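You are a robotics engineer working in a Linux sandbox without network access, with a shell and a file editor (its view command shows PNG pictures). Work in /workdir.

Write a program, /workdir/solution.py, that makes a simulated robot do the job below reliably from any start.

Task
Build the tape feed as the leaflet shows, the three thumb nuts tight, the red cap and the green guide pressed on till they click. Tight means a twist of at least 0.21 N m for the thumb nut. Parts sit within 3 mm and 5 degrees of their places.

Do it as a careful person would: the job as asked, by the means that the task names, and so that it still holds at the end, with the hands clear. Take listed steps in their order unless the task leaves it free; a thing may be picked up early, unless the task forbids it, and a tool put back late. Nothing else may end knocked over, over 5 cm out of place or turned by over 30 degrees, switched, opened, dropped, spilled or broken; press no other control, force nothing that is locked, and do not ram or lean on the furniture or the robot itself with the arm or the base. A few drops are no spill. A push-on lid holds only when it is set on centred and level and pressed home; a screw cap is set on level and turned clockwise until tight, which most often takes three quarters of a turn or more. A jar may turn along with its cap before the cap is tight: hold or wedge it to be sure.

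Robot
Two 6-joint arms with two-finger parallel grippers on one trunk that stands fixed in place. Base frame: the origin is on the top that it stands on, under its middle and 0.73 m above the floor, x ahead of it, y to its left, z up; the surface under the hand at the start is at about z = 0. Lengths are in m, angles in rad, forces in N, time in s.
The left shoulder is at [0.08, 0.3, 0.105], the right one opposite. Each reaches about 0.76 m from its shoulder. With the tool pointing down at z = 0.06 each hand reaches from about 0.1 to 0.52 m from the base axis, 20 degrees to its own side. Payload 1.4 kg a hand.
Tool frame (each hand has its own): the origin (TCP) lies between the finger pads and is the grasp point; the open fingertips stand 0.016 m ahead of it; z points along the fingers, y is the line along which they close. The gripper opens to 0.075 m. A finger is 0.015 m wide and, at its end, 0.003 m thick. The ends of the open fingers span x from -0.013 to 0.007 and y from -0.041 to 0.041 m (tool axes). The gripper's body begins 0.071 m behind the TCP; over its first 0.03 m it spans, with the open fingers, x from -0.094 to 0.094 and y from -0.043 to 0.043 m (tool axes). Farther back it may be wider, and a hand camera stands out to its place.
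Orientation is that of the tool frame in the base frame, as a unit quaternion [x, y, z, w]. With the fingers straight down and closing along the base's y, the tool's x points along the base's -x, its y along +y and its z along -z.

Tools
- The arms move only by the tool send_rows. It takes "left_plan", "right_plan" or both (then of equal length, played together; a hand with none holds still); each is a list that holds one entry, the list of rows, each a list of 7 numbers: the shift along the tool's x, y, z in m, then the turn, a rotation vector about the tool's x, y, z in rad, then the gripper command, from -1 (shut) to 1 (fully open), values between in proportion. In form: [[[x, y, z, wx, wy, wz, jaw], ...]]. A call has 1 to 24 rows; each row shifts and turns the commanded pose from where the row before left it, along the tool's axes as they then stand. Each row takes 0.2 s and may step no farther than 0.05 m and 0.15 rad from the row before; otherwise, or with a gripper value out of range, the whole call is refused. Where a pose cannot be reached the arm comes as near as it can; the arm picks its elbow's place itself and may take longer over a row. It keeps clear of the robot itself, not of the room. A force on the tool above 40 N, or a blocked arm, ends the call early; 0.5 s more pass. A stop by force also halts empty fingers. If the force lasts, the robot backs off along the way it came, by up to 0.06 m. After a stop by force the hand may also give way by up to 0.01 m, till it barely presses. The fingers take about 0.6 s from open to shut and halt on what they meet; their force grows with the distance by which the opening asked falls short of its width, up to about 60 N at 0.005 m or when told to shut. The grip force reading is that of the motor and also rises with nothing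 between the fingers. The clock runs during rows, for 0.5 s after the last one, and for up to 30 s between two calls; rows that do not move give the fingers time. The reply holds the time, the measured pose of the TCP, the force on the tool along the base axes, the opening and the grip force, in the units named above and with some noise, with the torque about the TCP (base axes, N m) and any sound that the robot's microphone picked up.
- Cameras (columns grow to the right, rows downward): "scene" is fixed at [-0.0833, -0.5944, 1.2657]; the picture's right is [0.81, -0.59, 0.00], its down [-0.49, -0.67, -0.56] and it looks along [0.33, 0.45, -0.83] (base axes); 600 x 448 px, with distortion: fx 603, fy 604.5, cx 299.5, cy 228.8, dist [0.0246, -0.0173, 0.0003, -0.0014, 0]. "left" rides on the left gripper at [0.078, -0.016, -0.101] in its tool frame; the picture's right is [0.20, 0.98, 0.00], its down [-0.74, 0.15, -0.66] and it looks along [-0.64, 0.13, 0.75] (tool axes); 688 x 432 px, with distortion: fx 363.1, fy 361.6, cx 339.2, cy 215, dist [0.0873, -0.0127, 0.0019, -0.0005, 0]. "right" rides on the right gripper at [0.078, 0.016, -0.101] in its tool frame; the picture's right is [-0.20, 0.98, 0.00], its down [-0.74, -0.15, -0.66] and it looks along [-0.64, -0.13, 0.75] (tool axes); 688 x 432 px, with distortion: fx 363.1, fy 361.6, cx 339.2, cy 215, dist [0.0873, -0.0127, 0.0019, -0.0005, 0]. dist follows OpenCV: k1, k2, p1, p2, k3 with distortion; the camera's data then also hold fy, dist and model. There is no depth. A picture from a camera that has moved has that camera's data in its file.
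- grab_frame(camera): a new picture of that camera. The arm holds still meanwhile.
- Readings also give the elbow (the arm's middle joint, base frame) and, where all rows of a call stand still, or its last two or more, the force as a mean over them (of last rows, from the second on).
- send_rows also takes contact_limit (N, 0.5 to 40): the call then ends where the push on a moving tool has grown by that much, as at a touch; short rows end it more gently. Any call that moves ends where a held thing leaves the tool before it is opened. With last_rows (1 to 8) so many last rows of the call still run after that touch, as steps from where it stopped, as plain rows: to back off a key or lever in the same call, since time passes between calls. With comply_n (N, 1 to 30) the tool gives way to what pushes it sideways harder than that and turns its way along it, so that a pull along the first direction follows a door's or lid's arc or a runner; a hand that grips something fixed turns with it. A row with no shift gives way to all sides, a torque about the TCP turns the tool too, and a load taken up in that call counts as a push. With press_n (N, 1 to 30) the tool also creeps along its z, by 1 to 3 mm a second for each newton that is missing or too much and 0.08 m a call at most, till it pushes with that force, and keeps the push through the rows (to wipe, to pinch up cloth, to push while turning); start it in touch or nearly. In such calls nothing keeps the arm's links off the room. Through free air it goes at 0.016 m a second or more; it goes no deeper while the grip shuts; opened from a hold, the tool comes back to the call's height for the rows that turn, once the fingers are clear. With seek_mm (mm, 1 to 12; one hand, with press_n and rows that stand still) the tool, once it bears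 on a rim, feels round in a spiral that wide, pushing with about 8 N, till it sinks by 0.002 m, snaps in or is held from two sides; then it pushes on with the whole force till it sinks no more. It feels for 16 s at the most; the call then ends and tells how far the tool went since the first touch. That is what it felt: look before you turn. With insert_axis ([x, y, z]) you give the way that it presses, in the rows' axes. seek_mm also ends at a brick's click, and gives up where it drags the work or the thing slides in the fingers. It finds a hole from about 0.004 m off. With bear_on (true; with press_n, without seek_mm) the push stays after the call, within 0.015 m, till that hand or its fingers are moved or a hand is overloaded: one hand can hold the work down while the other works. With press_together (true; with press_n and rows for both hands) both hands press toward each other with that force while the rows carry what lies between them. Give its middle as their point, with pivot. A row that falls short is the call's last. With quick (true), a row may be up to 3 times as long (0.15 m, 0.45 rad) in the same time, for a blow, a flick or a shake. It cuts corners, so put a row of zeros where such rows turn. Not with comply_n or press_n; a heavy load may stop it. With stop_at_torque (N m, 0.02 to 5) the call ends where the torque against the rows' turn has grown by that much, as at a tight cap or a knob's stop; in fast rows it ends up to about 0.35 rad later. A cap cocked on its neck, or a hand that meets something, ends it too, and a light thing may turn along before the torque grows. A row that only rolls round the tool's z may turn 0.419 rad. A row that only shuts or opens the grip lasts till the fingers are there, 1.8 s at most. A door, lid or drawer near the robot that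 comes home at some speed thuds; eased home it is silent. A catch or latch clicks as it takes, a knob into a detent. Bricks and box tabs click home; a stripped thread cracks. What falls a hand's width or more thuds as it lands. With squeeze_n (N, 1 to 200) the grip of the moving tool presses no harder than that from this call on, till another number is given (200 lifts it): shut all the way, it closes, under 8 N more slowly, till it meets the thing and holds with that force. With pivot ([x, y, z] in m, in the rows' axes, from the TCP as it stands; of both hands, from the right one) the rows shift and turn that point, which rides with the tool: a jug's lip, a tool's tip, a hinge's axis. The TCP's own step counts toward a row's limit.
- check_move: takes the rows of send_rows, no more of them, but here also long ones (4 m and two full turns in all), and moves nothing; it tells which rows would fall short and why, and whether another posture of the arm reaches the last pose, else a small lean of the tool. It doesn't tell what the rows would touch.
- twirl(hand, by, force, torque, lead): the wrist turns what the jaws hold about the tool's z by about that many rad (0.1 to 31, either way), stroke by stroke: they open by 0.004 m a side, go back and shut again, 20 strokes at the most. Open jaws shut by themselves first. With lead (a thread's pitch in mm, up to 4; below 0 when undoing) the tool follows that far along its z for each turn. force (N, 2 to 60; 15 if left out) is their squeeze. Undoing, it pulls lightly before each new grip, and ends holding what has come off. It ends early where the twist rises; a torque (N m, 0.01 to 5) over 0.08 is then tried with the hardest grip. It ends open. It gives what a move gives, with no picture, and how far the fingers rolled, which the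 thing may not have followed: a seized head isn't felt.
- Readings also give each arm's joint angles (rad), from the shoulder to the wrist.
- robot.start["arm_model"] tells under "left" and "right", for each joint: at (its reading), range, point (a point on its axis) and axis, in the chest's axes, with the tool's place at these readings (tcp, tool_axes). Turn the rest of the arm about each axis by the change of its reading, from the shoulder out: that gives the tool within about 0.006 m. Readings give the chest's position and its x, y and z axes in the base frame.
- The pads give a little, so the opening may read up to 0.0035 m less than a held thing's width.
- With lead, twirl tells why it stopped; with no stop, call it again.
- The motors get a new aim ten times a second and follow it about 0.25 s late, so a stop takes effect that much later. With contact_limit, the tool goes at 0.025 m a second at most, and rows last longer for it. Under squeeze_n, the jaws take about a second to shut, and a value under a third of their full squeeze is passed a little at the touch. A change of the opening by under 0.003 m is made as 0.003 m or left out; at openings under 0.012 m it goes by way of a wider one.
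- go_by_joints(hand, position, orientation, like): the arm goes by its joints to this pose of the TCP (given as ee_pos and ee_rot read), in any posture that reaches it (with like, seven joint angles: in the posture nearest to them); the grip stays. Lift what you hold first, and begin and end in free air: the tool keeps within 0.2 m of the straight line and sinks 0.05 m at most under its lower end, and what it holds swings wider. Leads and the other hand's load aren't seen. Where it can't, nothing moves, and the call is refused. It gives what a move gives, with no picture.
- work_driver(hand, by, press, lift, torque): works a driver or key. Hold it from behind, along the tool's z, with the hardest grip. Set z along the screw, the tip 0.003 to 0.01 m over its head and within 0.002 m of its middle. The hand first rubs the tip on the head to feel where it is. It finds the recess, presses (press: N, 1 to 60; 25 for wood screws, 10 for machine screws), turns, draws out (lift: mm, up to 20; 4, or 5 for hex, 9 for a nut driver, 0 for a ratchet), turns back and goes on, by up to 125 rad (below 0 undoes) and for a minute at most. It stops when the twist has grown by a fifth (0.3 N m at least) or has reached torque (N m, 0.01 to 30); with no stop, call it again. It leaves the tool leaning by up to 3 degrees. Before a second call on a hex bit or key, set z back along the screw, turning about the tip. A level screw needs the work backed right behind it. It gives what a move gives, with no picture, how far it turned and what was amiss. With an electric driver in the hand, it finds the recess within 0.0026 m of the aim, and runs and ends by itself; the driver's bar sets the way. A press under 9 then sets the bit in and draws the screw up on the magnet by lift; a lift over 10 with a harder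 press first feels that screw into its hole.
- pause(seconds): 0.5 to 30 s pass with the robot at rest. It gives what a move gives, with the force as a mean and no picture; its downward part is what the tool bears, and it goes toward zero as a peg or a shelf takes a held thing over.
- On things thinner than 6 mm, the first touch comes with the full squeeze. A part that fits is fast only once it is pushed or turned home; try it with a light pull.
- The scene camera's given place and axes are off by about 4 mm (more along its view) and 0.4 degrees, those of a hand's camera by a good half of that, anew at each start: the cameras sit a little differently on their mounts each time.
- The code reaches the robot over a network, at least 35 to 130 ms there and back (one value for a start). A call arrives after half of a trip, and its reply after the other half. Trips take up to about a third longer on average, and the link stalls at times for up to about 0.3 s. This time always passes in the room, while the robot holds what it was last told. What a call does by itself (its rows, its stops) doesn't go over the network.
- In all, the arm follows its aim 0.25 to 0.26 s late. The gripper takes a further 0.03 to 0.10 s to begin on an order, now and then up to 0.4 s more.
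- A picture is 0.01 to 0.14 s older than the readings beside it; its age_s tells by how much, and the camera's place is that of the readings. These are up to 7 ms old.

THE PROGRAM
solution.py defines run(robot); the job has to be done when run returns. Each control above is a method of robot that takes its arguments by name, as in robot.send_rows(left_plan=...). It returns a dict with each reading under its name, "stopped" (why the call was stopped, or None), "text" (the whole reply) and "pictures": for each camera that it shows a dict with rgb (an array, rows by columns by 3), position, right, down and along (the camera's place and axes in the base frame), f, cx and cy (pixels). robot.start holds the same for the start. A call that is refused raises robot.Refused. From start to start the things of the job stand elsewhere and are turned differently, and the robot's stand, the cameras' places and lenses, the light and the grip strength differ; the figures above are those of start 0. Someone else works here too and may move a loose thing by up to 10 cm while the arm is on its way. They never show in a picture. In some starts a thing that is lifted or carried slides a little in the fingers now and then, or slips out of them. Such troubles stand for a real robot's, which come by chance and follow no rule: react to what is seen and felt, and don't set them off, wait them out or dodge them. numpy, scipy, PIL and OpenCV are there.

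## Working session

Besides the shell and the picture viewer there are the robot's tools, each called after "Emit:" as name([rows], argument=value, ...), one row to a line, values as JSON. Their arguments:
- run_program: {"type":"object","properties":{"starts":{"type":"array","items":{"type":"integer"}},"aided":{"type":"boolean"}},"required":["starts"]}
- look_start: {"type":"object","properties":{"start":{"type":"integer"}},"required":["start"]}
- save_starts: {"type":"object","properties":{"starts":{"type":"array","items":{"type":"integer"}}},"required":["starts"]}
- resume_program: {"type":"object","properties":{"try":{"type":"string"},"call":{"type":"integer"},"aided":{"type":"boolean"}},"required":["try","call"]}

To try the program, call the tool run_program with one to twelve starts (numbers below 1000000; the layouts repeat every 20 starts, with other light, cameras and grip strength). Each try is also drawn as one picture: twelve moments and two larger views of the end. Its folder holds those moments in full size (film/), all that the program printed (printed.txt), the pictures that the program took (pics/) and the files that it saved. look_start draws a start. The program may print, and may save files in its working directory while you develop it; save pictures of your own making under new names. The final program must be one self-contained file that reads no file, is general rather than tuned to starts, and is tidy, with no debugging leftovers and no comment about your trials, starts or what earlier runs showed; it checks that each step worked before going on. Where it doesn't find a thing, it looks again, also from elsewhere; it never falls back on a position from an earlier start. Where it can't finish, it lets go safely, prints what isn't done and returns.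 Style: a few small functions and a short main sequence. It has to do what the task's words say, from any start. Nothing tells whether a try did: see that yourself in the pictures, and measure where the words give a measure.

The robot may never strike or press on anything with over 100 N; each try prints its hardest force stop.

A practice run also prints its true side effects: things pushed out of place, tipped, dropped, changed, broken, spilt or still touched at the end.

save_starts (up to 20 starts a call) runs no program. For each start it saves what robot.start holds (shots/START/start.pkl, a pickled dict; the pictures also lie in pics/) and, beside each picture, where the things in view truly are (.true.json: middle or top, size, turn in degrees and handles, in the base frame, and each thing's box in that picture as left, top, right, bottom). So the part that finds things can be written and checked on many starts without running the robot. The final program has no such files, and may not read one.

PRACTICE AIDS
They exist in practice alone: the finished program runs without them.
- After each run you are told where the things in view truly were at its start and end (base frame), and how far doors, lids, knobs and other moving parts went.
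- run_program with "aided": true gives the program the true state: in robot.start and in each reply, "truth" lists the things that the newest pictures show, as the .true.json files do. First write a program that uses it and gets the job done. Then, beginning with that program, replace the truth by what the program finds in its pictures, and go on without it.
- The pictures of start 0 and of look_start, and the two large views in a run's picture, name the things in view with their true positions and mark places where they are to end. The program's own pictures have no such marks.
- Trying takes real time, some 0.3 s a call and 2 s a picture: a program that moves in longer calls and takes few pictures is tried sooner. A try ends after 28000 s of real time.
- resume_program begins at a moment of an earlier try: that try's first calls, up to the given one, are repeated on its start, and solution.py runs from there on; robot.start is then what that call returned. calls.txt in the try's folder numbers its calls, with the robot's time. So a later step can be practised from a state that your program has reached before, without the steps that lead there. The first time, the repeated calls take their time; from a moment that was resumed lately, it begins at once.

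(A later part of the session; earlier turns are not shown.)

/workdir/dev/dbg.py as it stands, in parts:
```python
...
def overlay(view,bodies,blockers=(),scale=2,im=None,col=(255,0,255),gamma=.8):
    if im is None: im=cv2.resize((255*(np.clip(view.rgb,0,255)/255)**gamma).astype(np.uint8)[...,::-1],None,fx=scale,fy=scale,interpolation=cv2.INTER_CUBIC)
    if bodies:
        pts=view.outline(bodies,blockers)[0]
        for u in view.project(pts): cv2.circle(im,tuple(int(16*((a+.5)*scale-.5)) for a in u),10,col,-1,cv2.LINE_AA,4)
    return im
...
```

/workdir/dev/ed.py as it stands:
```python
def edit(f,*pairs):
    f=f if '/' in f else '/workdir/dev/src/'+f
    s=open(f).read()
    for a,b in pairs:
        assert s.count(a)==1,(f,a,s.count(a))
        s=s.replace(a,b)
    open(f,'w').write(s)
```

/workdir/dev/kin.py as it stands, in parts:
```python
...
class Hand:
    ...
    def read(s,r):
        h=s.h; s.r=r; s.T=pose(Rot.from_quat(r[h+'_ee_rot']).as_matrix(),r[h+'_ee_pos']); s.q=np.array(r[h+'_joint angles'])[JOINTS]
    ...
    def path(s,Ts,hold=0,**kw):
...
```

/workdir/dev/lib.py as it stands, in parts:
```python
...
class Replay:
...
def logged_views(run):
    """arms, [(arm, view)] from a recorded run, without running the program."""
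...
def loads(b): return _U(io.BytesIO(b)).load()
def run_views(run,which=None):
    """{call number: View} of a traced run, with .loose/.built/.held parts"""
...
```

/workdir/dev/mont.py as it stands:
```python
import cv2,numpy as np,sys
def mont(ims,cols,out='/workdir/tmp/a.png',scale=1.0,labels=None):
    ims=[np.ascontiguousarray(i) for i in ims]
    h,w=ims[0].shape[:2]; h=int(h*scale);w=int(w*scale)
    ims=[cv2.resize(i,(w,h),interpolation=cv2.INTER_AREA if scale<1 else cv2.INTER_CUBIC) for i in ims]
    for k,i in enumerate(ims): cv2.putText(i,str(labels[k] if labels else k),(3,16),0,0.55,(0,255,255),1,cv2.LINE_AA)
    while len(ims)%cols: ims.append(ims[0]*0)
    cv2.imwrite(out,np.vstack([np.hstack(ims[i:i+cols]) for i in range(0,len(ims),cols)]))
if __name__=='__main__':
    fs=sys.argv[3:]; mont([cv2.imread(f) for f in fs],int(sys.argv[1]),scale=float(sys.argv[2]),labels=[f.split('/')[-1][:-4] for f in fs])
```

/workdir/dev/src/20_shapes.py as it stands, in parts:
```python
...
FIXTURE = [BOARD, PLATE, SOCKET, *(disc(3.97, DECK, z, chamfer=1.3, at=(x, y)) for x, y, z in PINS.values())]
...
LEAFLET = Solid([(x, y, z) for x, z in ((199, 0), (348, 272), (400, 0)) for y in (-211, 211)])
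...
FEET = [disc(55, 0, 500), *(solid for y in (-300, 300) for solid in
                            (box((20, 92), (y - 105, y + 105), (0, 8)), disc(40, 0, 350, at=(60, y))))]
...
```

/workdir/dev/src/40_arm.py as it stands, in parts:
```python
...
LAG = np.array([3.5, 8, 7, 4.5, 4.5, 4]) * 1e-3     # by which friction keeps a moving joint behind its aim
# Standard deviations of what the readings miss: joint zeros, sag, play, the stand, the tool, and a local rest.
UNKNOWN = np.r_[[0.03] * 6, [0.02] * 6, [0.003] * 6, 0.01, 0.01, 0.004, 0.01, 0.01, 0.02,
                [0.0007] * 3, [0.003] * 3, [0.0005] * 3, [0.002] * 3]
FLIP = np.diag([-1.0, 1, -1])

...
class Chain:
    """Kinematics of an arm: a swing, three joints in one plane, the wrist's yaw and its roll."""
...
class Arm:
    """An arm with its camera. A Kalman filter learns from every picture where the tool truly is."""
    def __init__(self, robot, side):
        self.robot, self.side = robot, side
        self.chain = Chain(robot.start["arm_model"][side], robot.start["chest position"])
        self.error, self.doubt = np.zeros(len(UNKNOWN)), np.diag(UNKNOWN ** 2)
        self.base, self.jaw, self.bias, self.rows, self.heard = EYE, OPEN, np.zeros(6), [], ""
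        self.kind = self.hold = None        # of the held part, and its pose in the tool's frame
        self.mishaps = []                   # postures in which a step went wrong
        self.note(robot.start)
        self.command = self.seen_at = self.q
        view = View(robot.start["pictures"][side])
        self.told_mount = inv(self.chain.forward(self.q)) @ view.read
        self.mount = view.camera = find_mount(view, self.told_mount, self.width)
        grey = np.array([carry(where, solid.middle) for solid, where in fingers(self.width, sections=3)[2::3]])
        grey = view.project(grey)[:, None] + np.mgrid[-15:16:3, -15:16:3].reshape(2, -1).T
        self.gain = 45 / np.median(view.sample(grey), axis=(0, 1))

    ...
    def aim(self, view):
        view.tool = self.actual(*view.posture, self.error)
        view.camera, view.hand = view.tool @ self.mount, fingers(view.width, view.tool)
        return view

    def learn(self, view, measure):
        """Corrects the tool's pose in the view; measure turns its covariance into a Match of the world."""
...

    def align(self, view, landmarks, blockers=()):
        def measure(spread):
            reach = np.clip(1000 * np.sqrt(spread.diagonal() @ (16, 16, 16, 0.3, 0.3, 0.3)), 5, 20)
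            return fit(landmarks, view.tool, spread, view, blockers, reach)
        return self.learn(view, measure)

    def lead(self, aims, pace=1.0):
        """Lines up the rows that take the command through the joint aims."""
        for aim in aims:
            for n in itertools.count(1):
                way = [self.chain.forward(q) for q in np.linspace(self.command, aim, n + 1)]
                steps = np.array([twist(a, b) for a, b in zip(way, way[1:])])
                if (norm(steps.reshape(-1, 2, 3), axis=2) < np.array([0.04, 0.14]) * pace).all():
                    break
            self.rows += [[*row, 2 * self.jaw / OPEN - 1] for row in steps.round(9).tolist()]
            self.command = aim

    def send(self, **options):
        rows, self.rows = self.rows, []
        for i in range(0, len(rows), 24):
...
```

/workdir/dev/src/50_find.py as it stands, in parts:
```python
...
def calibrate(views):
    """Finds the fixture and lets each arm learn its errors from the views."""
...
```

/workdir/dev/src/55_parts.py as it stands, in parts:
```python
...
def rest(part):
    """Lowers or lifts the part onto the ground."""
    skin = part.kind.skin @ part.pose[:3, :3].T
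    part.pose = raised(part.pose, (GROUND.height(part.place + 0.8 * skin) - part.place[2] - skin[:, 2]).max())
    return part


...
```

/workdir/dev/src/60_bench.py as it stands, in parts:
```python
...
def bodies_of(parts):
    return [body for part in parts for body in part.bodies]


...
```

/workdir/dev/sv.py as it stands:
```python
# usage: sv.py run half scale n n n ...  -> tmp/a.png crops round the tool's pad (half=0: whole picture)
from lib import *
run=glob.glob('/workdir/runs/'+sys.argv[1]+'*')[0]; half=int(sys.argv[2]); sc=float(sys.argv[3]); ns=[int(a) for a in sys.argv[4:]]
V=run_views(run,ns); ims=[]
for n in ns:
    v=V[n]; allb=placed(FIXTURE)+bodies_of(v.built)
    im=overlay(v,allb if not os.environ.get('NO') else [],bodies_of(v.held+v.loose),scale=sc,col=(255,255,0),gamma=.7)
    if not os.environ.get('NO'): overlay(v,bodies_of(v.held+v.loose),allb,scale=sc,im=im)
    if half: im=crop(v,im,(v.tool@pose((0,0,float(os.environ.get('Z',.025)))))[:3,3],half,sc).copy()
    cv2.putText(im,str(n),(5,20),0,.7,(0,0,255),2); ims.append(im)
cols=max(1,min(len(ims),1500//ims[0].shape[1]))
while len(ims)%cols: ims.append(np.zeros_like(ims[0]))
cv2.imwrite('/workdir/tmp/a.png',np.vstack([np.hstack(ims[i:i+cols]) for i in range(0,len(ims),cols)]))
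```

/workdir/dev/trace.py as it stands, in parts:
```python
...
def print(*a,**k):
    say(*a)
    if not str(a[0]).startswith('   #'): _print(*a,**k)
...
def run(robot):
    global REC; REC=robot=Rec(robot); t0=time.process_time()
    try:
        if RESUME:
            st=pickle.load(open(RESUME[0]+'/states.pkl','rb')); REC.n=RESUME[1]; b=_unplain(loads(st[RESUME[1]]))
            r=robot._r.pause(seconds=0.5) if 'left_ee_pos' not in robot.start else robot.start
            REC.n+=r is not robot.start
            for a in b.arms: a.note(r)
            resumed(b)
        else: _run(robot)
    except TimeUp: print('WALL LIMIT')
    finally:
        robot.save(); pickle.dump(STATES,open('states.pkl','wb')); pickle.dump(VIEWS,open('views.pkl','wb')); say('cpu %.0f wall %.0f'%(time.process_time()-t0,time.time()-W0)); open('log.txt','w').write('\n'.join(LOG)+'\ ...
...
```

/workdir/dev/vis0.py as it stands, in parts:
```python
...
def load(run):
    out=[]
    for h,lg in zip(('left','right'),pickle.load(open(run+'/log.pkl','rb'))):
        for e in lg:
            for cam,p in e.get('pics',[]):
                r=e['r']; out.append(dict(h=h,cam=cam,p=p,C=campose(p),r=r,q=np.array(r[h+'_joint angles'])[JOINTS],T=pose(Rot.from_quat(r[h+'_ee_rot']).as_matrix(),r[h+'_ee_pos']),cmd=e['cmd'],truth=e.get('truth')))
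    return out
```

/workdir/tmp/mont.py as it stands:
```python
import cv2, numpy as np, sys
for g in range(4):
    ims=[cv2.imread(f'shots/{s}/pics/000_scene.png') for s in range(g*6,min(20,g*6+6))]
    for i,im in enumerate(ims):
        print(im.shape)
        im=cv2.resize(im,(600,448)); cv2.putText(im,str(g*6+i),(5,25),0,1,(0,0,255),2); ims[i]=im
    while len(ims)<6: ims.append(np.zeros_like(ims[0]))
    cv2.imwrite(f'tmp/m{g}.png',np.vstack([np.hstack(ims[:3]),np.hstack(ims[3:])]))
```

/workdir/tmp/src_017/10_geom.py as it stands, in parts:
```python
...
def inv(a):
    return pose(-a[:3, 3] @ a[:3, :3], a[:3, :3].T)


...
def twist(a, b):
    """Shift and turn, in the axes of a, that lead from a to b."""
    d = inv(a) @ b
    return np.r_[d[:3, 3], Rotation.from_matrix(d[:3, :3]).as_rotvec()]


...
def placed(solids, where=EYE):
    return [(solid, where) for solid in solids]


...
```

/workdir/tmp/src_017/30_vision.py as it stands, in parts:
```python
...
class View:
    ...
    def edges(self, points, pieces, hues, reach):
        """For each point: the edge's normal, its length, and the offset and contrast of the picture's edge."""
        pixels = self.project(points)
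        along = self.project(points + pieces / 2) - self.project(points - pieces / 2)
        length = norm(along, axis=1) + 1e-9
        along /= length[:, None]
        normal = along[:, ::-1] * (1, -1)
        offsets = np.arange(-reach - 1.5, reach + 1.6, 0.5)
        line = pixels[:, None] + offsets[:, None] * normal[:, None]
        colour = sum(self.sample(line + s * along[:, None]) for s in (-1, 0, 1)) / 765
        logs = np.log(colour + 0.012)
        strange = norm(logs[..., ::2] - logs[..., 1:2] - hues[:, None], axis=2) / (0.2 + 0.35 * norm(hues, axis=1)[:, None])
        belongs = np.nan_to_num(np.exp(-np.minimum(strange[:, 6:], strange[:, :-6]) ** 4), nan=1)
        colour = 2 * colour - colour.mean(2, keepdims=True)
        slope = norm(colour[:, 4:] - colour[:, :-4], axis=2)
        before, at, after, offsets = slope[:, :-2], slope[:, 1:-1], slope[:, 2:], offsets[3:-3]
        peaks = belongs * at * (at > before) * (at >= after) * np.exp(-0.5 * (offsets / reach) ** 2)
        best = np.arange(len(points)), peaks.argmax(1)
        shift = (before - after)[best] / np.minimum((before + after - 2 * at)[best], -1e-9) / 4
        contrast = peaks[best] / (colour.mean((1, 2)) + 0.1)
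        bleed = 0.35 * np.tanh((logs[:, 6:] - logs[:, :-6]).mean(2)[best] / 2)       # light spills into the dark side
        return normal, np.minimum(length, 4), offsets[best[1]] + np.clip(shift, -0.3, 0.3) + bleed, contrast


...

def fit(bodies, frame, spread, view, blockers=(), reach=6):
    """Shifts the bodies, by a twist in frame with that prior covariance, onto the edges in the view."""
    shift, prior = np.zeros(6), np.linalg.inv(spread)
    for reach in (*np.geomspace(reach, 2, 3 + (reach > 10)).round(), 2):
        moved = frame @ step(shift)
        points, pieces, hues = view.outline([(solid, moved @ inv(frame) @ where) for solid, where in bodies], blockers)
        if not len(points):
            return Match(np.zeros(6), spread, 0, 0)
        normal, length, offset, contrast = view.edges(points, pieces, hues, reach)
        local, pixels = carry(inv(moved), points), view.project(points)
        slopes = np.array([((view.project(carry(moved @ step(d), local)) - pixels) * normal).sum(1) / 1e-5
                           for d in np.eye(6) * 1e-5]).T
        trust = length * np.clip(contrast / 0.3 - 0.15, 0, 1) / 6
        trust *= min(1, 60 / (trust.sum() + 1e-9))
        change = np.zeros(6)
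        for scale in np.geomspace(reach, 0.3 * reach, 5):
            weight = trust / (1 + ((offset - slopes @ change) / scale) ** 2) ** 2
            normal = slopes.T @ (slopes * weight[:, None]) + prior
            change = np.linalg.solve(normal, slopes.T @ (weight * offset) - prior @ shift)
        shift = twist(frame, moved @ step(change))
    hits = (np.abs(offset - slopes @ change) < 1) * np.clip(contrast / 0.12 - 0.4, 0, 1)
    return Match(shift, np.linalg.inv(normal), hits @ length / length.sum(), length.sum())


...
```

```bash
cd /workdir/dev; export OMP_NUM_THREADS=1 OPENBLAS_NUM_THREADS=1; cat > rp.py <<'E'
# replay of the pose filter on a traced run's views
from lib import *
def first_state(run):
    st=pickle.load(open(run+'/states.pkl','rb')); d=loads(st[min(st)]); arms={}
    for x in d['arms']:
        a=Arm.__new__(Arm); a.__dict__.update(x); a.chain=Chain.__new__(Chain); a.chain.__dict__.update(x['chain']); arms[a.side]=a
    return arms,placed([LEAFLET])+placed(FEET,d['feet'])
def replay(run,V=None,side=None,align=None):
    arms,fixed=first_state(run); V=V or run_views(run); out=[]
    for n,v in V.items():
        if side and v.side!=side: continue
        a=v.arm=arms[v.side]; a.aim(v)
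        m=(align or Arm.align)(a,v,placed(FIXTURE)+bodies_of(v.built),fixed+bodies_of(v.loose+v.held)); out.append((n,v.side,m))
    return arms,out
E
cat > t30.py <<'E'
from rp import *
for run in sorted(glob.glob('/workdir/runs/024_*')):
    arms,_=first_state(run)
    for s,a in arms.items():
        print(run[-2:],s[0],'mount',twist(a.told_mount,a.mount)*1000,'q',a.error[:6]*1000,'sag',a.error[6:12]*1000)
E
python3 t30.py; python3 sv.py 024_start68 0 1 126 129 313 727
```

```text
62 l mount [-0.8  -3.36 -2.62  0.72  0.23 -1.37] q [ 1.69  5.39  8.16 12.3  22.53 -5.34] sag [ 0.   -2.26 -2.69  0.31 -1.31 -0.05]
62 r mount [ 1.52 -0.03 -0.73  0.61  0.32 -0.7 ] q [ -1.53   9.8  -10.87  20.95 -13.77  -7.35] sag [ 0.   -3.63  4.91 -0.04 -0.64 -0.04]
64 l mount [ 0.16 -1.98  4.55 -0.14  0.59  1.07] q [-16.96   4.45   1.61 -11.96  13.99  60.81] sag [ 0.   -1.68 -0.7   0.3  -0.82  0.12]
64 r mount [ 0.5  -1.49  1.78  0.52 -0.02 -2.71] q [-19.31  -4.11 -12.33 -59.53   4.02 -40.46] sag [0.   1.81 4.74 0.64 0.19 0.27]
66 l mount [ 0.65  0.14 -3.4   2.26 -0.82 -1.26] q [  5.36   9.55  -5.94 -25.71   5.26 -27.6 ] sag [ 0.   -3.58  1.6  -0.47 -0.19 -0.3 ]
66 r mount [-0.02  0.93 -2.43 -0.04 -0.5  -4.06] q [ 12.65  -2.56   0.71  -9.99 -10.74 -13.09] sag [ 0.    1.13  0.2   0.58 -0.59  0.  ]
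67 l mount [-0.63 -3.64 -3.68  0.22  0.28  1.36] q [  2.29  -5.19  -8.56 -28.09  41.69 -39.21] sag [ 0.    2.02  3.38 -0.09 -2.35 -0.27]
67 r mount [ 1.48 -1.57 -7.57  4.08  1.25  0.77] q [  7.23  -4.03  -3.61 -33.47  -7.58 -46.67] sag [ 0.    2.54  1.61  0.72 -0.55  0.32]
68 l mount [-0.47  0.33 -1.   -0.87  1.4   2.92] q [-8.44 -2.81  8.08 25.8  22.47 94.81] sag [ 0.    1.3  -2.91  0.04 -1.31  0.62]
68 r mount [-1.73 -0.11  1.88  1.16  0.68 -0.86] q [-16.7   12.72  -8.24  -4.17 -20.06 -53.19] sag [ 0.   -5.28  3.45  0.09 -1.11  0.24]
69 l mount [-0.69 -0.04  1.17 -1.65  0.65  1.64] q [-14.4   -1.13 -12.73 -21.93   1.33  31.64] sag [ 0.   -0.21  4.93  0.11 -0.16  0.35]
69 r mount [0.   1.76 2.65 2.38 3.54 6.02] q [-13.46   1.43 -20.71 -59.97 -15.52  10.88] sag [ 0.   -0.53  8.01  0.58 -0.89 -0.08]
70 l mount [ 0.88 -1.01  0.37 -1.68  0.56  0.45] q [ 46.3    6.65  -3.36 -25.79  43.76   4.4 ] sag [ 0.   -2.46  1.07 -0.16 -2.25  0.01]
70 r mount [ 4.78 -0.12 -0.02  0.93  1.6   0.86] q [52.68  4.37 29.29 67.11 20.59 -7.36] sag [  0.    -3.39 -11.17  -0.18   1.01   0.01]
71 l mount [-0.21 -0.52  3.55 -1.9  -1.02 -0.82] q [-6.29  9.86  0.75 18.26 -4.66 18.11] sag [ 0.   -4.97 -0.46 -0.69  0.29  0.3 ]
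71 r mount [-0.36  2.92 -1.24  0.1   1.15  0.97] q [ -9.81   0.08  -5.92 -13.2  -13.25  23.63] sag [ 0.    0.68  2.76  0.3  -0.76 -0.09]
```

View /workdir/tmp/a.png

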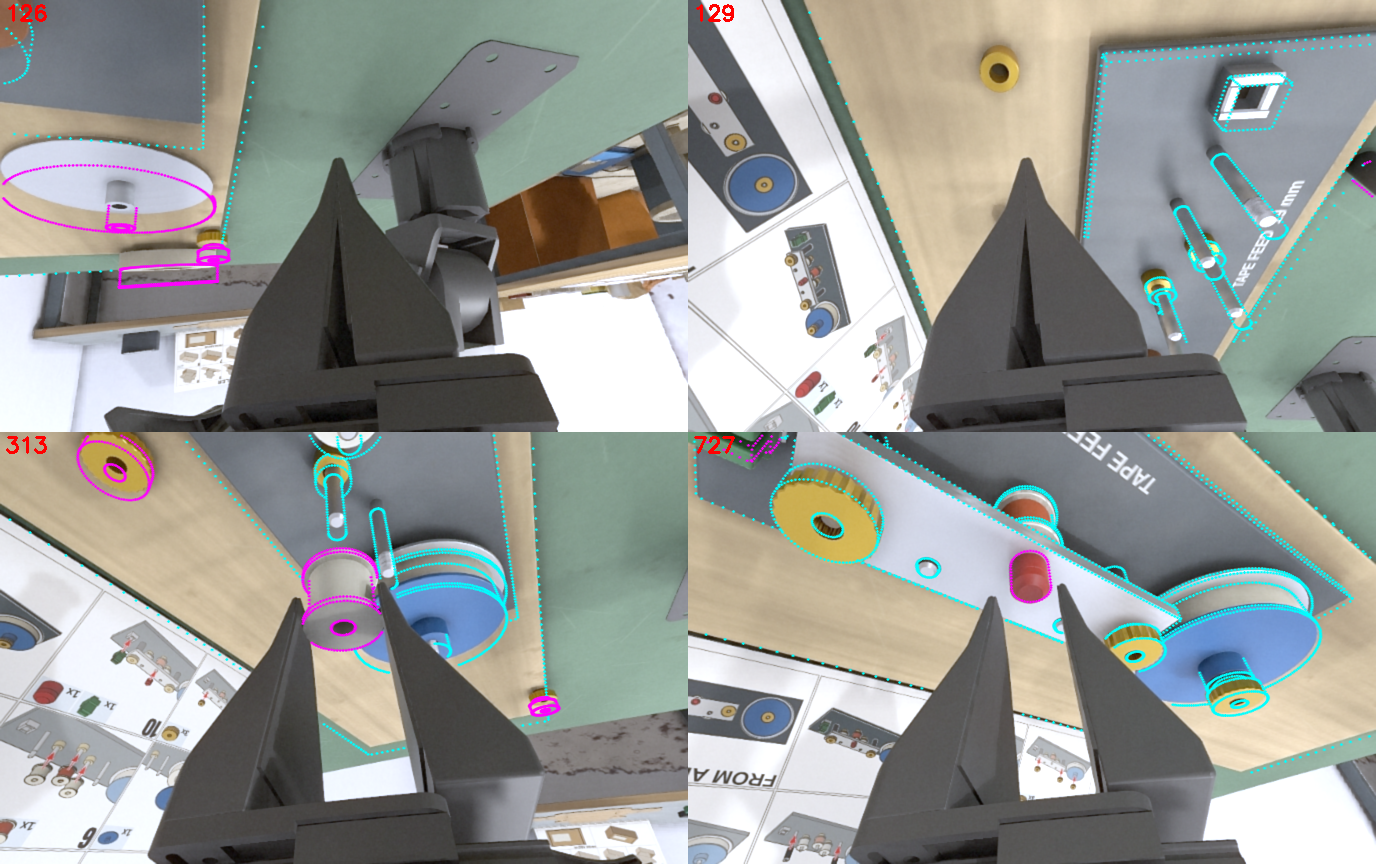

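```bash
cd /workdir/dev; export OMP_NUM_THREADS=1 OPENBLAS_NUM_THREADS=1; cat > t30.py <<'E'
from rp import *
np.set_printoptions(precision=0)
for run in sorted(glob.glob('/workdir/runs/02[24]_*')):
    if not os.path.exists(run+'/states.pkl'): continue
    st=pickle.load(open(run+'/states.pkl','rb')); d=loads(st[max(st)]); d0=loads(st[min(st)])
    for x,x0 in zip(d['arms'],d0['arms']):
        e=x['error']*1000; print(run[-11:],x['side'][0],'q',e[:6],'sag',e[6:12],'play',e[12:18],'st',e[18:24],'t',e[24:30])
print(np.sqrt(np.diag(x['doubt']))*1000)
E
python3 t30.py | sed 's/\. */ /g' | cut -c1-190
```

```text
022_start43 l q [-17 9 5 53 -8 -3 ] sag [  0 -9 -5 -17 -22 2 ] play [-2 -1 0 -0 -0 -0 ] st [  2 -1 -4 1 -21 8 ] t [ 1 1 -1 -3 -2 -0 ]
022_start43 r q [-29 25 -22 7 -48 3 ] sag [  0 4 -14 -15 -24 -2 ] play [ 0 -1 -1 -2 -0 -1 ] st [ -6 1 2 7 -11 5 ] t [-1 1 -0 -2 1 -1 ]
022_start45 l q [-17 -1 -9 107 -10 -24 ] sag [  0 -10 -11 -20 -23 1 ] play [-1 -1 0 1 -0 -1 ] st [ 2 1 -5 -5 -9 6 ] t [ 1 0 -1 0 -3 0 ]
022_start45 r q [-13 13 -7 52 12 -10 ] sag [  0 -7 -11 -9 -18 3 ] play [ 1 -1 -0 -0 0 -2 ] st [ -1 -2 -4 -3 -21 2 ] t [-0 2 -1 0 -2 -1 ]
022_start74 l q [ -8 9 -7 35 -18 23 ] sag [  0 -8 -9 -18 -31 4 ] play [ 1 -1 -0 -0 1 0 ] st [  1 -1 -4 5 -21 7 ] t [-0 1 -1 1 -1 -1 ]
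022_start74 r q [-18 2 -9 12 -37 -43 ] sag [  0 -5 -5 -17 -35 0 ] play [-1 -1 -1 0 -0 -1 ] st [-4 -2 -2 2 -9 4 ] t [-1 -1 -1 -2 1 1 ]
022_start78 l q [ 30 -1 -3 -49 -1 -33 ] sag [  0 -9 -6 -17 -15 1 ] play [-1 -0 0 0 -0 -0 ] st [ -2 3 -2 1 -15 -10 ] t [ 1 -0 -2 -0 -2 1 ]
022_start78 r q [ 24 23 -1 31 -2 -42 ] sag [  0 3 -12 -16 -19 1 ] play [-1 -0 0 -1 1 -1 ] st [  2 -2 -2 -2 -19 -10 ] t [ 1 1 -1 -2 1 -1 ]
024_start62 l q [ 6 1 8 11 20 -0 ] sag [  0 -8 2 -24 -43 5 ] play [-1 -1 0 -0 0 -1 ] st [ -1 -0 -2 1 -16 -2 ] t [-1 0 -2 -0 0 -0 ]
024_start62 r q [-5 6 -1 -1 -8 -6 ] sag [  0 -8 -8 -7 -30 4 ] play [-0 -0 0 -0 0 1 ] st [-2 2 1 -4 -9 -8 ] t [ 0 -1 -1 0 1 1 ]
024_start64 l q [-14 4 0 -23 9 65 ] sag [  0 -7 -10 -15 -30 1 ] play [-1 0 0 -0 -1 -1 ] st [  1 1 0 -1 -14 4 ] t [ 0 -0 -2 -1 -2 -0 ]
024_start64 r q [-16 -13 -6 -73 8 -37 ] sag [  0 -14 -3 -16 -14 -0 ] play [-1 0 0 1 -2 -0 ] st [ -3 -5 -2 -2 -11 5 ] t [ 2 0 -1 -1 -0 0 ]
024_start66 l q [  9 7 7 -42 5 -21 ] sag [  0 -8 -2 -25 -28 -1 ] play [-2 -0 -0 -0 -1 -1 ] st [ -2 -0 1 -0 -19 -4 ] t [ 0 -1 -1 1 1 1 ]
024_start66 r q [  9 11 -4 -16 -6 -16 ] sag [  0 -2 -8 -5 -26 -1 ] play [ 0 -1 -0 0 -2 0 ] st [ -2 -3 0 -1 -11 -2 ] t [ 1 0 -2 -2 -0 -0 ]
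024_start67 l q [  6 -12 -4 -43 36 -34 ] sag [  0 -11 1 -30 -42 0 ] play [-2 0 0 -0 -2 -0 ] st [-2 -2 0 -3 -2 -1 ] t [-0 1 -1 -1 -1 -0 ]
024_start67 r q [  7 -4 -4 -33 -8 -47 ] sag [ 0 3 2 1 -1 0 ] play [ 6 0 1 -1 -2 2 ] st [-2 0 -2 -4 -2 -2 ] t [ 0 -0 0 -1 -0 1 ]
024_start68 l q [-11 -7 -4 25 16 91 ] sag [  0 -11 -12 -19 -38 8 ] play [-2 0 0 -0 -0 -1 ] st [ 1 0 -1 -2 -5 3 ] t [ 1 1 -1 1 -1 -2 ]
024_start68 r q [-24 -7 -22 -15 -17 -53 ] sag [  0 -21 -33 -52 -17 3 ] play [ 1 2 2 1 -0 0 ] st [ 1 -5 2 -2 -9 -0 ] t [-0 1 -1 -1 -2 -1 ]
024_start69 l q [-13 -3 -0 -34 -3 31 ] sag [  0 -7 2 -24 -37 1 ] play [-2 -0 0 -0 -1 0 ] st [ 1 -0 1 -0 -4 5 ] t [ 1 -1 -1 3 1 0 ]
024_start69 r q [-15 -3 -5 -91 -13 8 ] sag [  0 -6 -11 4 -21 -2 ] play [ 0 -1 -1 -0 -0 -0 ] st [-2 -2 4 9 -8 4 ] t [ 1 1 -1 1 -1 -1 ]
024_start70 l q [ 52 5 2 -40 42 12 ] sag [  0 -9 -3 -23 -38 -4 ] play [-1 0 -0 -1 -0 -0 ] st [ -6 1 1 -4 -19 -17 ] t [-0 0 -1 0 1 -0 ]
024_start70 r q [ 47 11 16 91 16 -13 ] sag [  0 -11 4 -21 -21 5 ] play [ 0 -1 1 1 0 2 ] st [  3 -1 -3 9 -27 -12 ] t [ 1 -0 -1 -2 2 0 ]
024_start71 l q [ -9 1 -5 22 -18 13 ] sag [  0 -9 -7 -20 -39 5 ] play [-2 -0 0 -0 0 -1 ] st [  4 3 -3 1 -14 1 ] t [ 0 -0 -1 0 -3 0 ]
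024_start71 r q [ -8 5 -5 -26 -10 22 ] sag [  0 -4 -11 -2 -27 2 ] play [-0 -1 -1 -0 -2 -1 ] st [ -3 0 -0 -2 -13 1 ] t [ 1 1 -1 -0 1 -1 ]
[15 6 7 3 2 3 20 3 7 9 13 20 0 0 0 1 1 1 4 1 1 2 2 15 0 0 0 1 1 3 0 0 0 2 1 2 ]
```

```bash
cd /workdir/dev; export OMP_NUM_THREADS=1 OPENBLAS_NUM_THREADS=1; python3 - <<'E'
from ed import edit
edit('30_vision.py',('''def fit(bodies, frame, spread, view, blockers=(), reach=6):
    """Shifts the bodies, by a twist in frame with that prior covariance, onto the edges in the view."""
    shift, prior = np.zeros(6), np.linalg.inv(spread)
''','''def fit(bodies, frame, spread, view, blockers=(), reach=6, shift=np.zeros(6)):
    """Shifts the bodies, by a twist in frame with that prior covariance, onto the edges in the view."""
    prior = np.linalg.inv(spread)
'''))
edit('40_arm.py',('''    def align(self, view, landmarks, blockers=()):
        def measure(spread):
            reach = np.clip(1000 * np.sqrt(spread.diagonal() @ (16, 16, 16, 0.3, 0.3, 0.3)), 5, 20)
            return fit(landmarks, view.tool, spread, view, blockers, reach)
        return self.learn(view, measure)
''','''    def align(self, view, landmarks, blockers=()):
        """Learns from the landmarks in a view. If they fit badly, it doubts what it knew and searches more widely."""
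        def measure(spread, starts=np.zeros((1, 6))):
            reach = np.clip(1000 * np.sqrt(spread.diagonal() @ (16, 16, 16, 0.3, 0.3, 0.3)), 5, 20)
            return max((fit(landmarks, view.tool, spread, view, blockers, reach, np.linalg.cholesky(spread) @ start)
                        for start in starts), key=lambda match: match.support)

        known = self.error, self.doubt
        match = self.learn(view, measure)
        if match.support < 0.5 and match.length > 300:
            learnt = (self.error, self.doubt) if match.support > 0.4 else known
            self.error, self.doubt = known[0], known[1] + np.diag((0.3 * UNKNOWN) ** 2)
            wider = self.learn(view, lambda spread: measure(spread, np.r_[np.eye(7, 6), -np.eye(6)]))
            if wider.support > max(match.support + 0.1, 0.5):
                return wider
            self.error, self.doubt = learnt
            self.aim(view)
        return match
'''))
E
cat > t31.py <<'E'
# whole filter replay, survey included. usage: t31.py run [verbose]
from rp import *
import lib
def whole(run):
    rb=Replay(run); rb.log=rb.log[:31]
    pickle.dump((rb.start,rb.log),open('/tmp/rec.pkl','wb'))
    R0=lib.Replay.__init__
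    def init(s,r): R0(s,r); s.log=s.log[:31]
    lib.Replay.__init__=init
    rb,arms,sv=logged_views(run); lib.Replay.__init__=R0
    fixed=placed([LEAFLET])+placed(FEET,inv(calibrate([v for a,v in sv])))
    out=[]
    for n,v in run_views(run).items():
        a=v.arm=arms[v.side]; T=a.aim(v).tool; t0=time.time()
        m=a.align(v,placed(FIXTURE)+bodies_of(v.built),fixed+bodies_of(v.loose+v.held)); out.append((n,v.side,m,twist(T,v.tool),time.time()-t0))
    return arms,out
for pre in sys.argv[1].split(','):
  for run in sorted(glob.glob('/workdir/runs/'+pre+'*')):
    arms,out=whole(run)
    if len(sys.argv)>2:
        for n,s,m,d,t in out:
            if s[0]==sys.argv[2]: print(n,'%.2f %5.0f'%(m.support,m.length),d*1000,'%.1fs'%t)
    S=np.array([(m.support,m.length,norm(d[:3])*1000) for n,s,m,d,t in out]); L=S[:,1]>300
    first=[norm(next((d for n,s,m,d,t in out if s==side),np.zeros(6))[:3])*1000 for side in('left','right')]
    print(run[-11:],'n',len(S),'sup %.3f'%S[L,0].mean(),'low',(S[L,0]<.5).sum(),'shift med %.2f p90 %.2f max %.1f'%(np.median(S[:,2]),np.percentile(S[:,2],90),S[:,2].max()),'first',np.round(first,1),flush=True)
E
time python3 t31.py 024_start68 r | cut -c1-100
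```

```text
81 0.72   184 [-0.68  0.95  4.41 11.8   0.11  0.5 ] 0.1s
126 0.88   422 [ -4.42   2.48  -5.97  -5.83 -16.    -8.48] 1.0s
129 0.73  2093 [-0.95  1.13 -0.15 -4.56 -2.4   1.65] 0.2s
132 0.71  1501 [-0.01  0.6   0.12 -1.31  0.77  0.9 ] 0.1s
135 0.68  1470 [ 0.54 -0.28  0.1  -0.39  1.44 -0.17] 0.1s
306 0.66   188 [ 0.49 -1.62  0.12  4.94  1.68  0.61] 0.1s
313 0.84  2064 [-0.22  0.59 -1.65  3.72 -3.47 -0.76] 0.2s
318 0.77  2253 [ 0.89  0.37  1.05 -0.23  3.13 -0.35] 0.2s
322 0.79  2471 [ 0.62  0.34 -0.12 -0.09  0.11 -0.06] 0.2s
326 0.58  2062 [ 0.14  0.15  0.35  1.27  1.55 -1.55] 0.2s
333 0.74  2403 [ 0.03 -0.14 -0.08  0.04 -0.7   1.91] 0.2s
336 0.74  2309 [-0.24  0.3  -0.92 -0.45 -1.5  -1.23] 0.2s
340 0.72  2085 [ 0.31 -0.04  0.39  0.02  0.82  0.16] 0.2s
370 0.98   164 [-1.24 -0.9  -1.52 -0.6  -5.08  3.43] 0.1s
377 0.78  3423 [ 0.19  0.19  0.27 -0.08  0.01 -1.19] 0.3s
381 0.76  3422 [-0.17 -0.08 -0.08  0.35 -0.7   0.5 ] 0.3s
385 0.76  2955 [ 0.31 -0.01  0.45  0.24  1.14  0.08] 0.2s
389 0.67   514 [-0.04  0.13 -0.23  2.28  2.43 -3.65] 0.1s
402 0.69  1486 [ 0.57  0.12  0.04  0.77  3.92 -0.46] 0.3s
406 0.88   160 [-0.37  1.8  -0.02 -7.99 -2.59  1.31] 0.1s
410 0.77   637 [-0.35 -0.83 -0.32  3.29  0.73 -1.19] 0.2s
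417 0.85   835 [ 0.19  0.06 -0.41  0.51 -0.29  1.66] 0.2s
426 0.84   863 [ 0.11  0.28  0.05 -0.6   0.34  0.31] 0.2s
435 0.84   893 [ 0.07  0.04 -0.08  0.03  0.08 -0.23] 0.2s
440 0.90   962 [ 0.17  0.34 -0.09 -0.65  0.69 -0.52] 0.2s
444 0.76  1438 [-0.07  0.42 -0.02 -0.49 -0.22 -0.07] 0.2s
448 0.51  2874 [ 0.14 -0.78  0.44  1.06 -0.4   1.43] 0.3s
451 0.48  2730 [-0.62  0.68 -0.39 -1.63 -1.55 -1.56] 3.6s
665 1.00   116 [-0.55 -0.58 -0.85 -1.94 -3.99  2.47] 0.1s
672 0.58   338 [-1.05  1.64  0.61 -0.12  0.7  -0.92] 0.1s
679 0.58   561 [-0.18 -0.55  0.26  0.92 -1.38 -0.91] 0.2s
687 0.59  1662 [-0.48 -1.35 -0.48  0.68 -1.1   0.83] 0.3s
692 0.60  1669 [ 0.13  0.14 -0.14  0.56 -0.49 -1.34] 0.3s
696 0.64  1658 [ 0.16  0.03  0.01 -0.81  0.08  0.82] 0.3s
701 0.57  1808 [-0.14 -0.22 -0.08  0.7  -0.41 -0.74] 0.3s
706 0.57  2041 [ 0.02  0.35  0.09 -0.8  -0.28  0.01] 0.3s
710 0.88   136 [-0.31  0.22  0.08  0.54  0.13 -0.49] 0.1s
717 0.67  4392 [ 0.   -0.36  0.62 -0.24  1.12  0.56] 0.3s
722 0.67  4483 [-0.12 -0.06 -0.17 -0.43  0.01 -0.39] 0.3s
727 0.67  4368 [-0.06  0.06 -0.05 -0.28 -0.54 -0.07] 0.3s
024_start68 n 108 sup 0.754 low 1 shift med 0.54 p90 1.52 max 7.8 first [5.3 4.6]
real	0m32.718s
user	0m31.543s
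sys	0m0.690s
```

```bash
cd /workdir/dev; export OMP_NUM_THREADS=1 OPENBLAS_NUM_THREADS=1; (python3 t31.py 024_start6 > ../tmp/o1.txt &  python3 t31.py 024_start7,022 > ../tmp/o2.txt; wait); cat ../tmp/o1.txt ../tmp/o2.txt
python3 - <<'E'
from ed import edit
edit('40_arm.py',('''# Standard deviations of what the readings miss: joint zeros, sag, play, the stand, the tool, and a local rest.
UNKNOWN = np.r_[[0.03] * 6, [0.02] * 6, [0.003] * 6, 0.01, 0.01, 0.004, 0.01, 0.01, 0.02,
                [0.0007] * 3, [0.003] * 3, [0.0005] * 3, [0.002] * 3]
''','''# What the readings miss (joint zeros, sag, play, the stand, the tool, and a local rest): means and standard deviations.
EXPECTED = np.r_[[0] * 6, 0, -8, -6, -18, -28, 0, [0] * 10, -13, [0] * 13] * 1e-3
UNKNOWN = np.r_[25, 15, 15, 50, 30, 45, [10] * 6, [2] * 6, 10, 10, 4, 8, 8, 20,
                [0.7] * 3, [3] * 3, [0.5] * 3, [2] * 3] * 1e-3
'''),('self.error, self.doubt = np.zeros(len(UNKNOWN)), np.diag(UNKNOWN ** 2)','self.error, self.doubt = EXPECTED, np.diag(UNKNOWN ** 2)'))
E
(python3 t31.py 024_start6 > ../tmp/o1.txt &  python3 t31.py 024_start7,022 > ../tmp/o2.txt; wait); echo; cat ../tmp/o1.txt ../tmp/o2.txt
```

```text
024_start62 n 74 sup 0.694 low 1 shift med 0.65 p90 1.76 max 3.7 first [3.1 1.2]
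024_start64 n 85 sup 0.749 low 0 shift med 0.68 p90 1.69 max 4.3 first [1.8 3.4]
024_start66 n 78 sup 0.743 low 0 shift med 0.49 p90 1.00 max 3.8 first [1.2 3. ]
024_start67 n 81 sup 0.722 low 3 shift med 0.62 p90 1.29 max 4.2 first [2.  1.3]
024_start68 n 108 sup 0.754 low 1 shift med 0.54 p90 1.52 max 7.8 first [5.3 4.6]
024_start69 n 76 sup 0.721 low 0 shift med 0.83 p90 1.69 max 3.8 first [3.1 2.4]
024_start70 n 78 sup 0.801 low 0 shift med 0.70 p90 1.34 max 8.6 first [1.6 2.3]
024_start71 n 89 sup 0.751 low 0 shift med 0.48 p90 1.25 max 3.1 first [3.1 2.2]
022_start43 n 80 sup 0.730 low 0 shift med 0.58 p90 1.41 max 4.3 first [2.8 4.3]
022_start45 n 65 sup 0.730 low 0 shift med 0.61 p90 1.84 max 3.9 first [2.7 3.9]
022_start74 n 92 sup 0.737 low 0 shift med 0.65 p90 1.48 max 2.6 first [1.6 1.5]
022_start78 n 100 sup 0.730 low 0 shift med 0.60 p90 1.35 max 3.1 first [2.  3.1]

024_start62 n 74 sup 0.718 low 0 shift med 0.63 p90 1.76 max 3.2 first [2.  0.7]
024_start64 n 85 sup 0.748 low 0 shift med 0.66 p90 1.48 max 2.9 first [1.1 2.9]
024_start66 n 78 sup 0.743 low 0 shift med 0.48 p90 0.98 max 3.3 first [1.2 2.1]
024_start67 n 81 sup 0.723 low 3 shift med 0.58 p90 1.18 max 3.5 first [1.3 1.4]
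024_start68 n 108 sup 0.752 low 1 shift med 0.51 p90 1.48 max 7.5 first [4.  3.5]
024_start69 n 76 sup 0.724 low 0 shift med 0.74 p90 1.53 max 3.2 first [2.3 1.5]
024_start70 n 78 sup 0.801 low 0 shift med 0.65 p90 1.23 max 3.1 first [1.7 1.3]
024_start71 n 89 sup 0.752 low 0 shift med 0.48 p90 1.12 max 2.3 first [2.1 1.9]
022_start43 n 80 sup 0.730 low 0 shift med 0.53 p90 1.35 max 3.2 first [2.1 3.2]
022_start45 n 65 sup 0.727 low 0 shift med 0.60 p90 1.54 max 3.8 first [2.  3.8]
022_start74 n 92 sup 0.737 low 0 shift med 0.59 p90 1.38 max 2.3 first [1.4 0.9]
022_start78 n 100 sup 0.730 low 0 shift med 0.60 p90 1.28 max 2.2 first [1.6 2.2]
```

```bash
cd /workdir/dev; export OMP_NUM_THREADS=1 OPENBLAS_NUM_THREADS=1; cat > t32.py <<'E'
import sys; sys.argv=[sys.argv[0],'none']
exec(open('t31.py').read())
run=glob.glob('/workdir/runs/024_start68')[0]
arms,out=whole(run)
for n,s,m,d,t in out:
    if s=='right' and n<140: print(n,'%.2f %5.0f'%(m.support,m.length),d*1000)
v=run_views(run,[81])[81]; old=v.tool; a=arms['right']; a.error[30:]=0
i1=overlay(v,placed(FIXTURE)+bodies_of(v.loose),scale=2,col=(255,0,255)); a.aim(v); print(twist(old,v.tool)*1000,(v.tool-old)[:3,3]*1000)
overlay(v,placed(FIXTURE)+bodies_of(v.loose),scale=2,col=(255,255,0),im=i1); cv2.imwrite('/workdir/tmp/a.png',i1[:600])
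E
python3 t32.py
```

```text
81 0.54   184 [-0.78  0.63  3.4  10.54  0.11 -0.64]
126 0.88   419 [ -4.28   1.93  -5.89  -4.27 -15.4   -7.62]
129 0.73  2093 [-0.45  0.95  0.03 -4.05  0.95  1.31]
132 0.70  1501 [-0.04  0.26  0.05 -0.5   1.38  1.03]
135 0.68  1474 [ 0.48 -0.29  0.12 -0.58  1.59 -0.43]
[  1.37   0.16  -6.74 -16.24  -0.74  -1.33] [-1.83  1.29  6.51]
```

View /workdir/tmp/a.png

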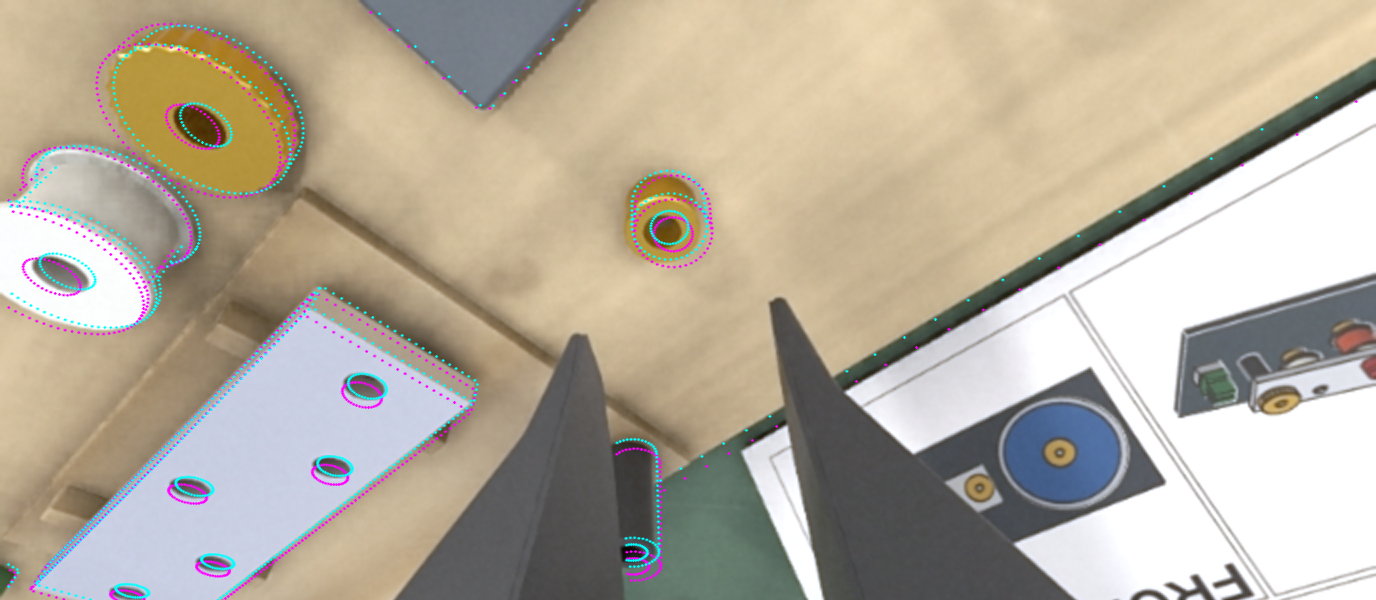

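```bash
cd /workdir/dev; export OMP_NUM_THREADS=1 OPENBLAS_NUM_THREADS=1; python3 - <<'E'
from ed import edit
edit('30_vision.py',('''        strange = norm(logs[..., ::2] - logs[..., 1:2] - hues[:, None], axis=2) / (0.2 + 0.35 * norm(hues, axis=1)[:, None])
''','''        leeway = np.maximum(0.2, 0.06 + 0.5 * norm(hues, axis=1))[:, None]
        strange = norm(logs[..., ::2] - logs[..., 1:2] - hues[:, None], axis=2) / leeway
'''))
E
(python3 t31.py 024_start6 > ../tmp/o1.txt &  python3 t31.py 024_start7,022 > ../tmp/o2.txt; wait); cat ../tmp/o1.txt ../tmp/o2.txt; sed -n '/bridge cost/,/bridge is not home/p' ../tmp/l68.txt | tail -32 | cut -c1-150
```

```text
024_start62 n 74 sup 0.724 low 0 shift med 0.62 p90 1.32 max 2.1 first [2.  1.3]
024_start64 n 85 sup 0.742 low 0 shift med 0.64 p90 1.47 max 3.0 first [1.1 3. ]
024_start66 n 78 sup 0.741 low 0 shift med 0.49 p90 0.98 max 3.3 first [1.2 2. ]
024_start67 n 81 sup 0.719 low 3 shift med 0.58 p90 1.15 max 3.5 first [1.3 1.4]
024_start68 n 108 sup 0.748 low 1 shift med 0.52 p90 1.49 max 7.6 first [4.  3.5]
024_start69 n 76 sup 0.722 low 0 shift med 0.74 p90 1.54 max 3.2 first [2.3 1.6]
024_start70 n 78 sup 0.800 low 0 shift med 0.62 p90 1.30 max 3.2 first [1.7 1.3]
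024_start71 n 89 sup 0.749 low 0 shift med 0.48 p90 1.26 max 2.3 first [2.1 1.8]
022_start43 n 80 sup 0.727 low 0 shift med 0.53 p90 1.35 max 3.3 first [2.2 3.3]
022_start45 n 65 sup 0.723 low 0 shift med 0.61 p90 1.85 max 4.7 first [2.  4.7]
022_start74 n 92 sup 0.735 low 0 shift med 0.59 p90 1.39 max 2.3 first [1.4 0.9]
022_start78 n 100 sup 0.720 low 1 shift med 0.61 p90 1.23 max 2.2 first [1.5 2.2]
  #701 align [ 0.5 -0.4  0.5  0.6  0.7 -0.5] sup 0.28 len 1763
     in hand [-0.  -0.3 -1. ] [ 0.6 -0.1  1.1] sup 0.55 true?
  #703 press (28,) {} None [-1.5 -0.8  1.3] F [-0.6, -0.2, 0.5]
  #706 align [ 0.4  0.4  0.4 -1.1  0.3  0.2] sup 0.29 len 2004
  #706 seat [-1.3  0.   0.9] lean 0.3 sup 0.66 true?
Trying anew: the green guide is not home.
#707 t1578 wall2431 red cap cost 1.5 right at [ 182. -306.] yaw -1 lean 7 lift 0.0 op 32 sl 0.45 | at [-11. -48.] yaw 45 lean 8 lift 0.0 op 23 sl 0.28
  #710 align [ 2.1  0.1  1.4 -0.   4.  -1.2] sup 0.97 len 128
  close: moved [-0.4 -3.2 -0.1] score 0.95 lift 0.0 op 32 true?
     settle x1 [-0.3  0.7 -0.4] bias [ 0.5 -0.2 -0.6  0.9 -1.2  0.2]
  #713 gripped: w 14.7 hold-nominal [ 0.  -0.  -0.7]
  #717 align [1.2 0.4 1.5 0.9 1.8 0.3] sup 0.44 len 4342
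     in hand [0.6 0.1 0.9] [-0.   0.5  0. ] sup 0.96 true?
     settle x3 [-0.5 -0.5  0.4] bias [-0.8 -3.  -5.   3.6 -1.2  0.9]
  #721 lower to 1.8 [-0.5  0.3  3.3] F [0.7, 0.8, 0.7] w 14.7
  #722 align [ 0.3  0.7  0.9 -0.2 -0.1  0.1] sup 0.33 len 4473
     in hand [0.6 0.1 0.9] [-0.   0.3  0. ] sup 0.90 true?
   #723 send_rows {'head pan, tilt': [0.244, 1.026], 'heard': 'snap'}
  #724 press (28,) {} None [-2.3 -0.1 -6.5] F [0.7, 1.9, 2.1]
  #727 align [ 0.5  0.   0.5  0.1  1.  -0.2] sup 0.32 len 4379
  #727 seat [ 0.4 -0.4  0.8] lean 0.2 sup 1.00 true?
#728 t1615 wall2490 green guide cost 1.0 left at [  -1. -152.] yaw -90 lean 7 lift 0.0 op 42 sl 0.38 | at [   0. -152.] yaw -90 lean 8 lift 0.0 op 42 
  #735 align [ 0.1  0.2  0.6  0.8 -0.3 -0.4] sup 0.67 len 1112
  close: moved [0. 0. 0.] score 0.66 lift 0.0 op 42 true?
     settle x1 [ 0.5  0.2 -1.4] bias [ 0.8 -2.2  0.6 -0.1  0.8 -0.1]
  #738 gripped: w 25.0 hold-nominal [ 0.  -0.3 -0.2]
   #739 send_rows {'head pan, tilt': [0.244, 1.026], 'heard': 'snap'}
  #740 press (28,) {} None [-0.1  0.4 -2.2] F [-0.5, -0.9, -0.3]
  #743 align [ 0.1 -0.4  0.5  0.9  0.1 -0. ] sup 0.62 len 1253
  #743 seat [0.1 0.  0.9] lean 0.3 sup 0.77 true?
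The tape feed is built.
cpu 205 wall 2538
```

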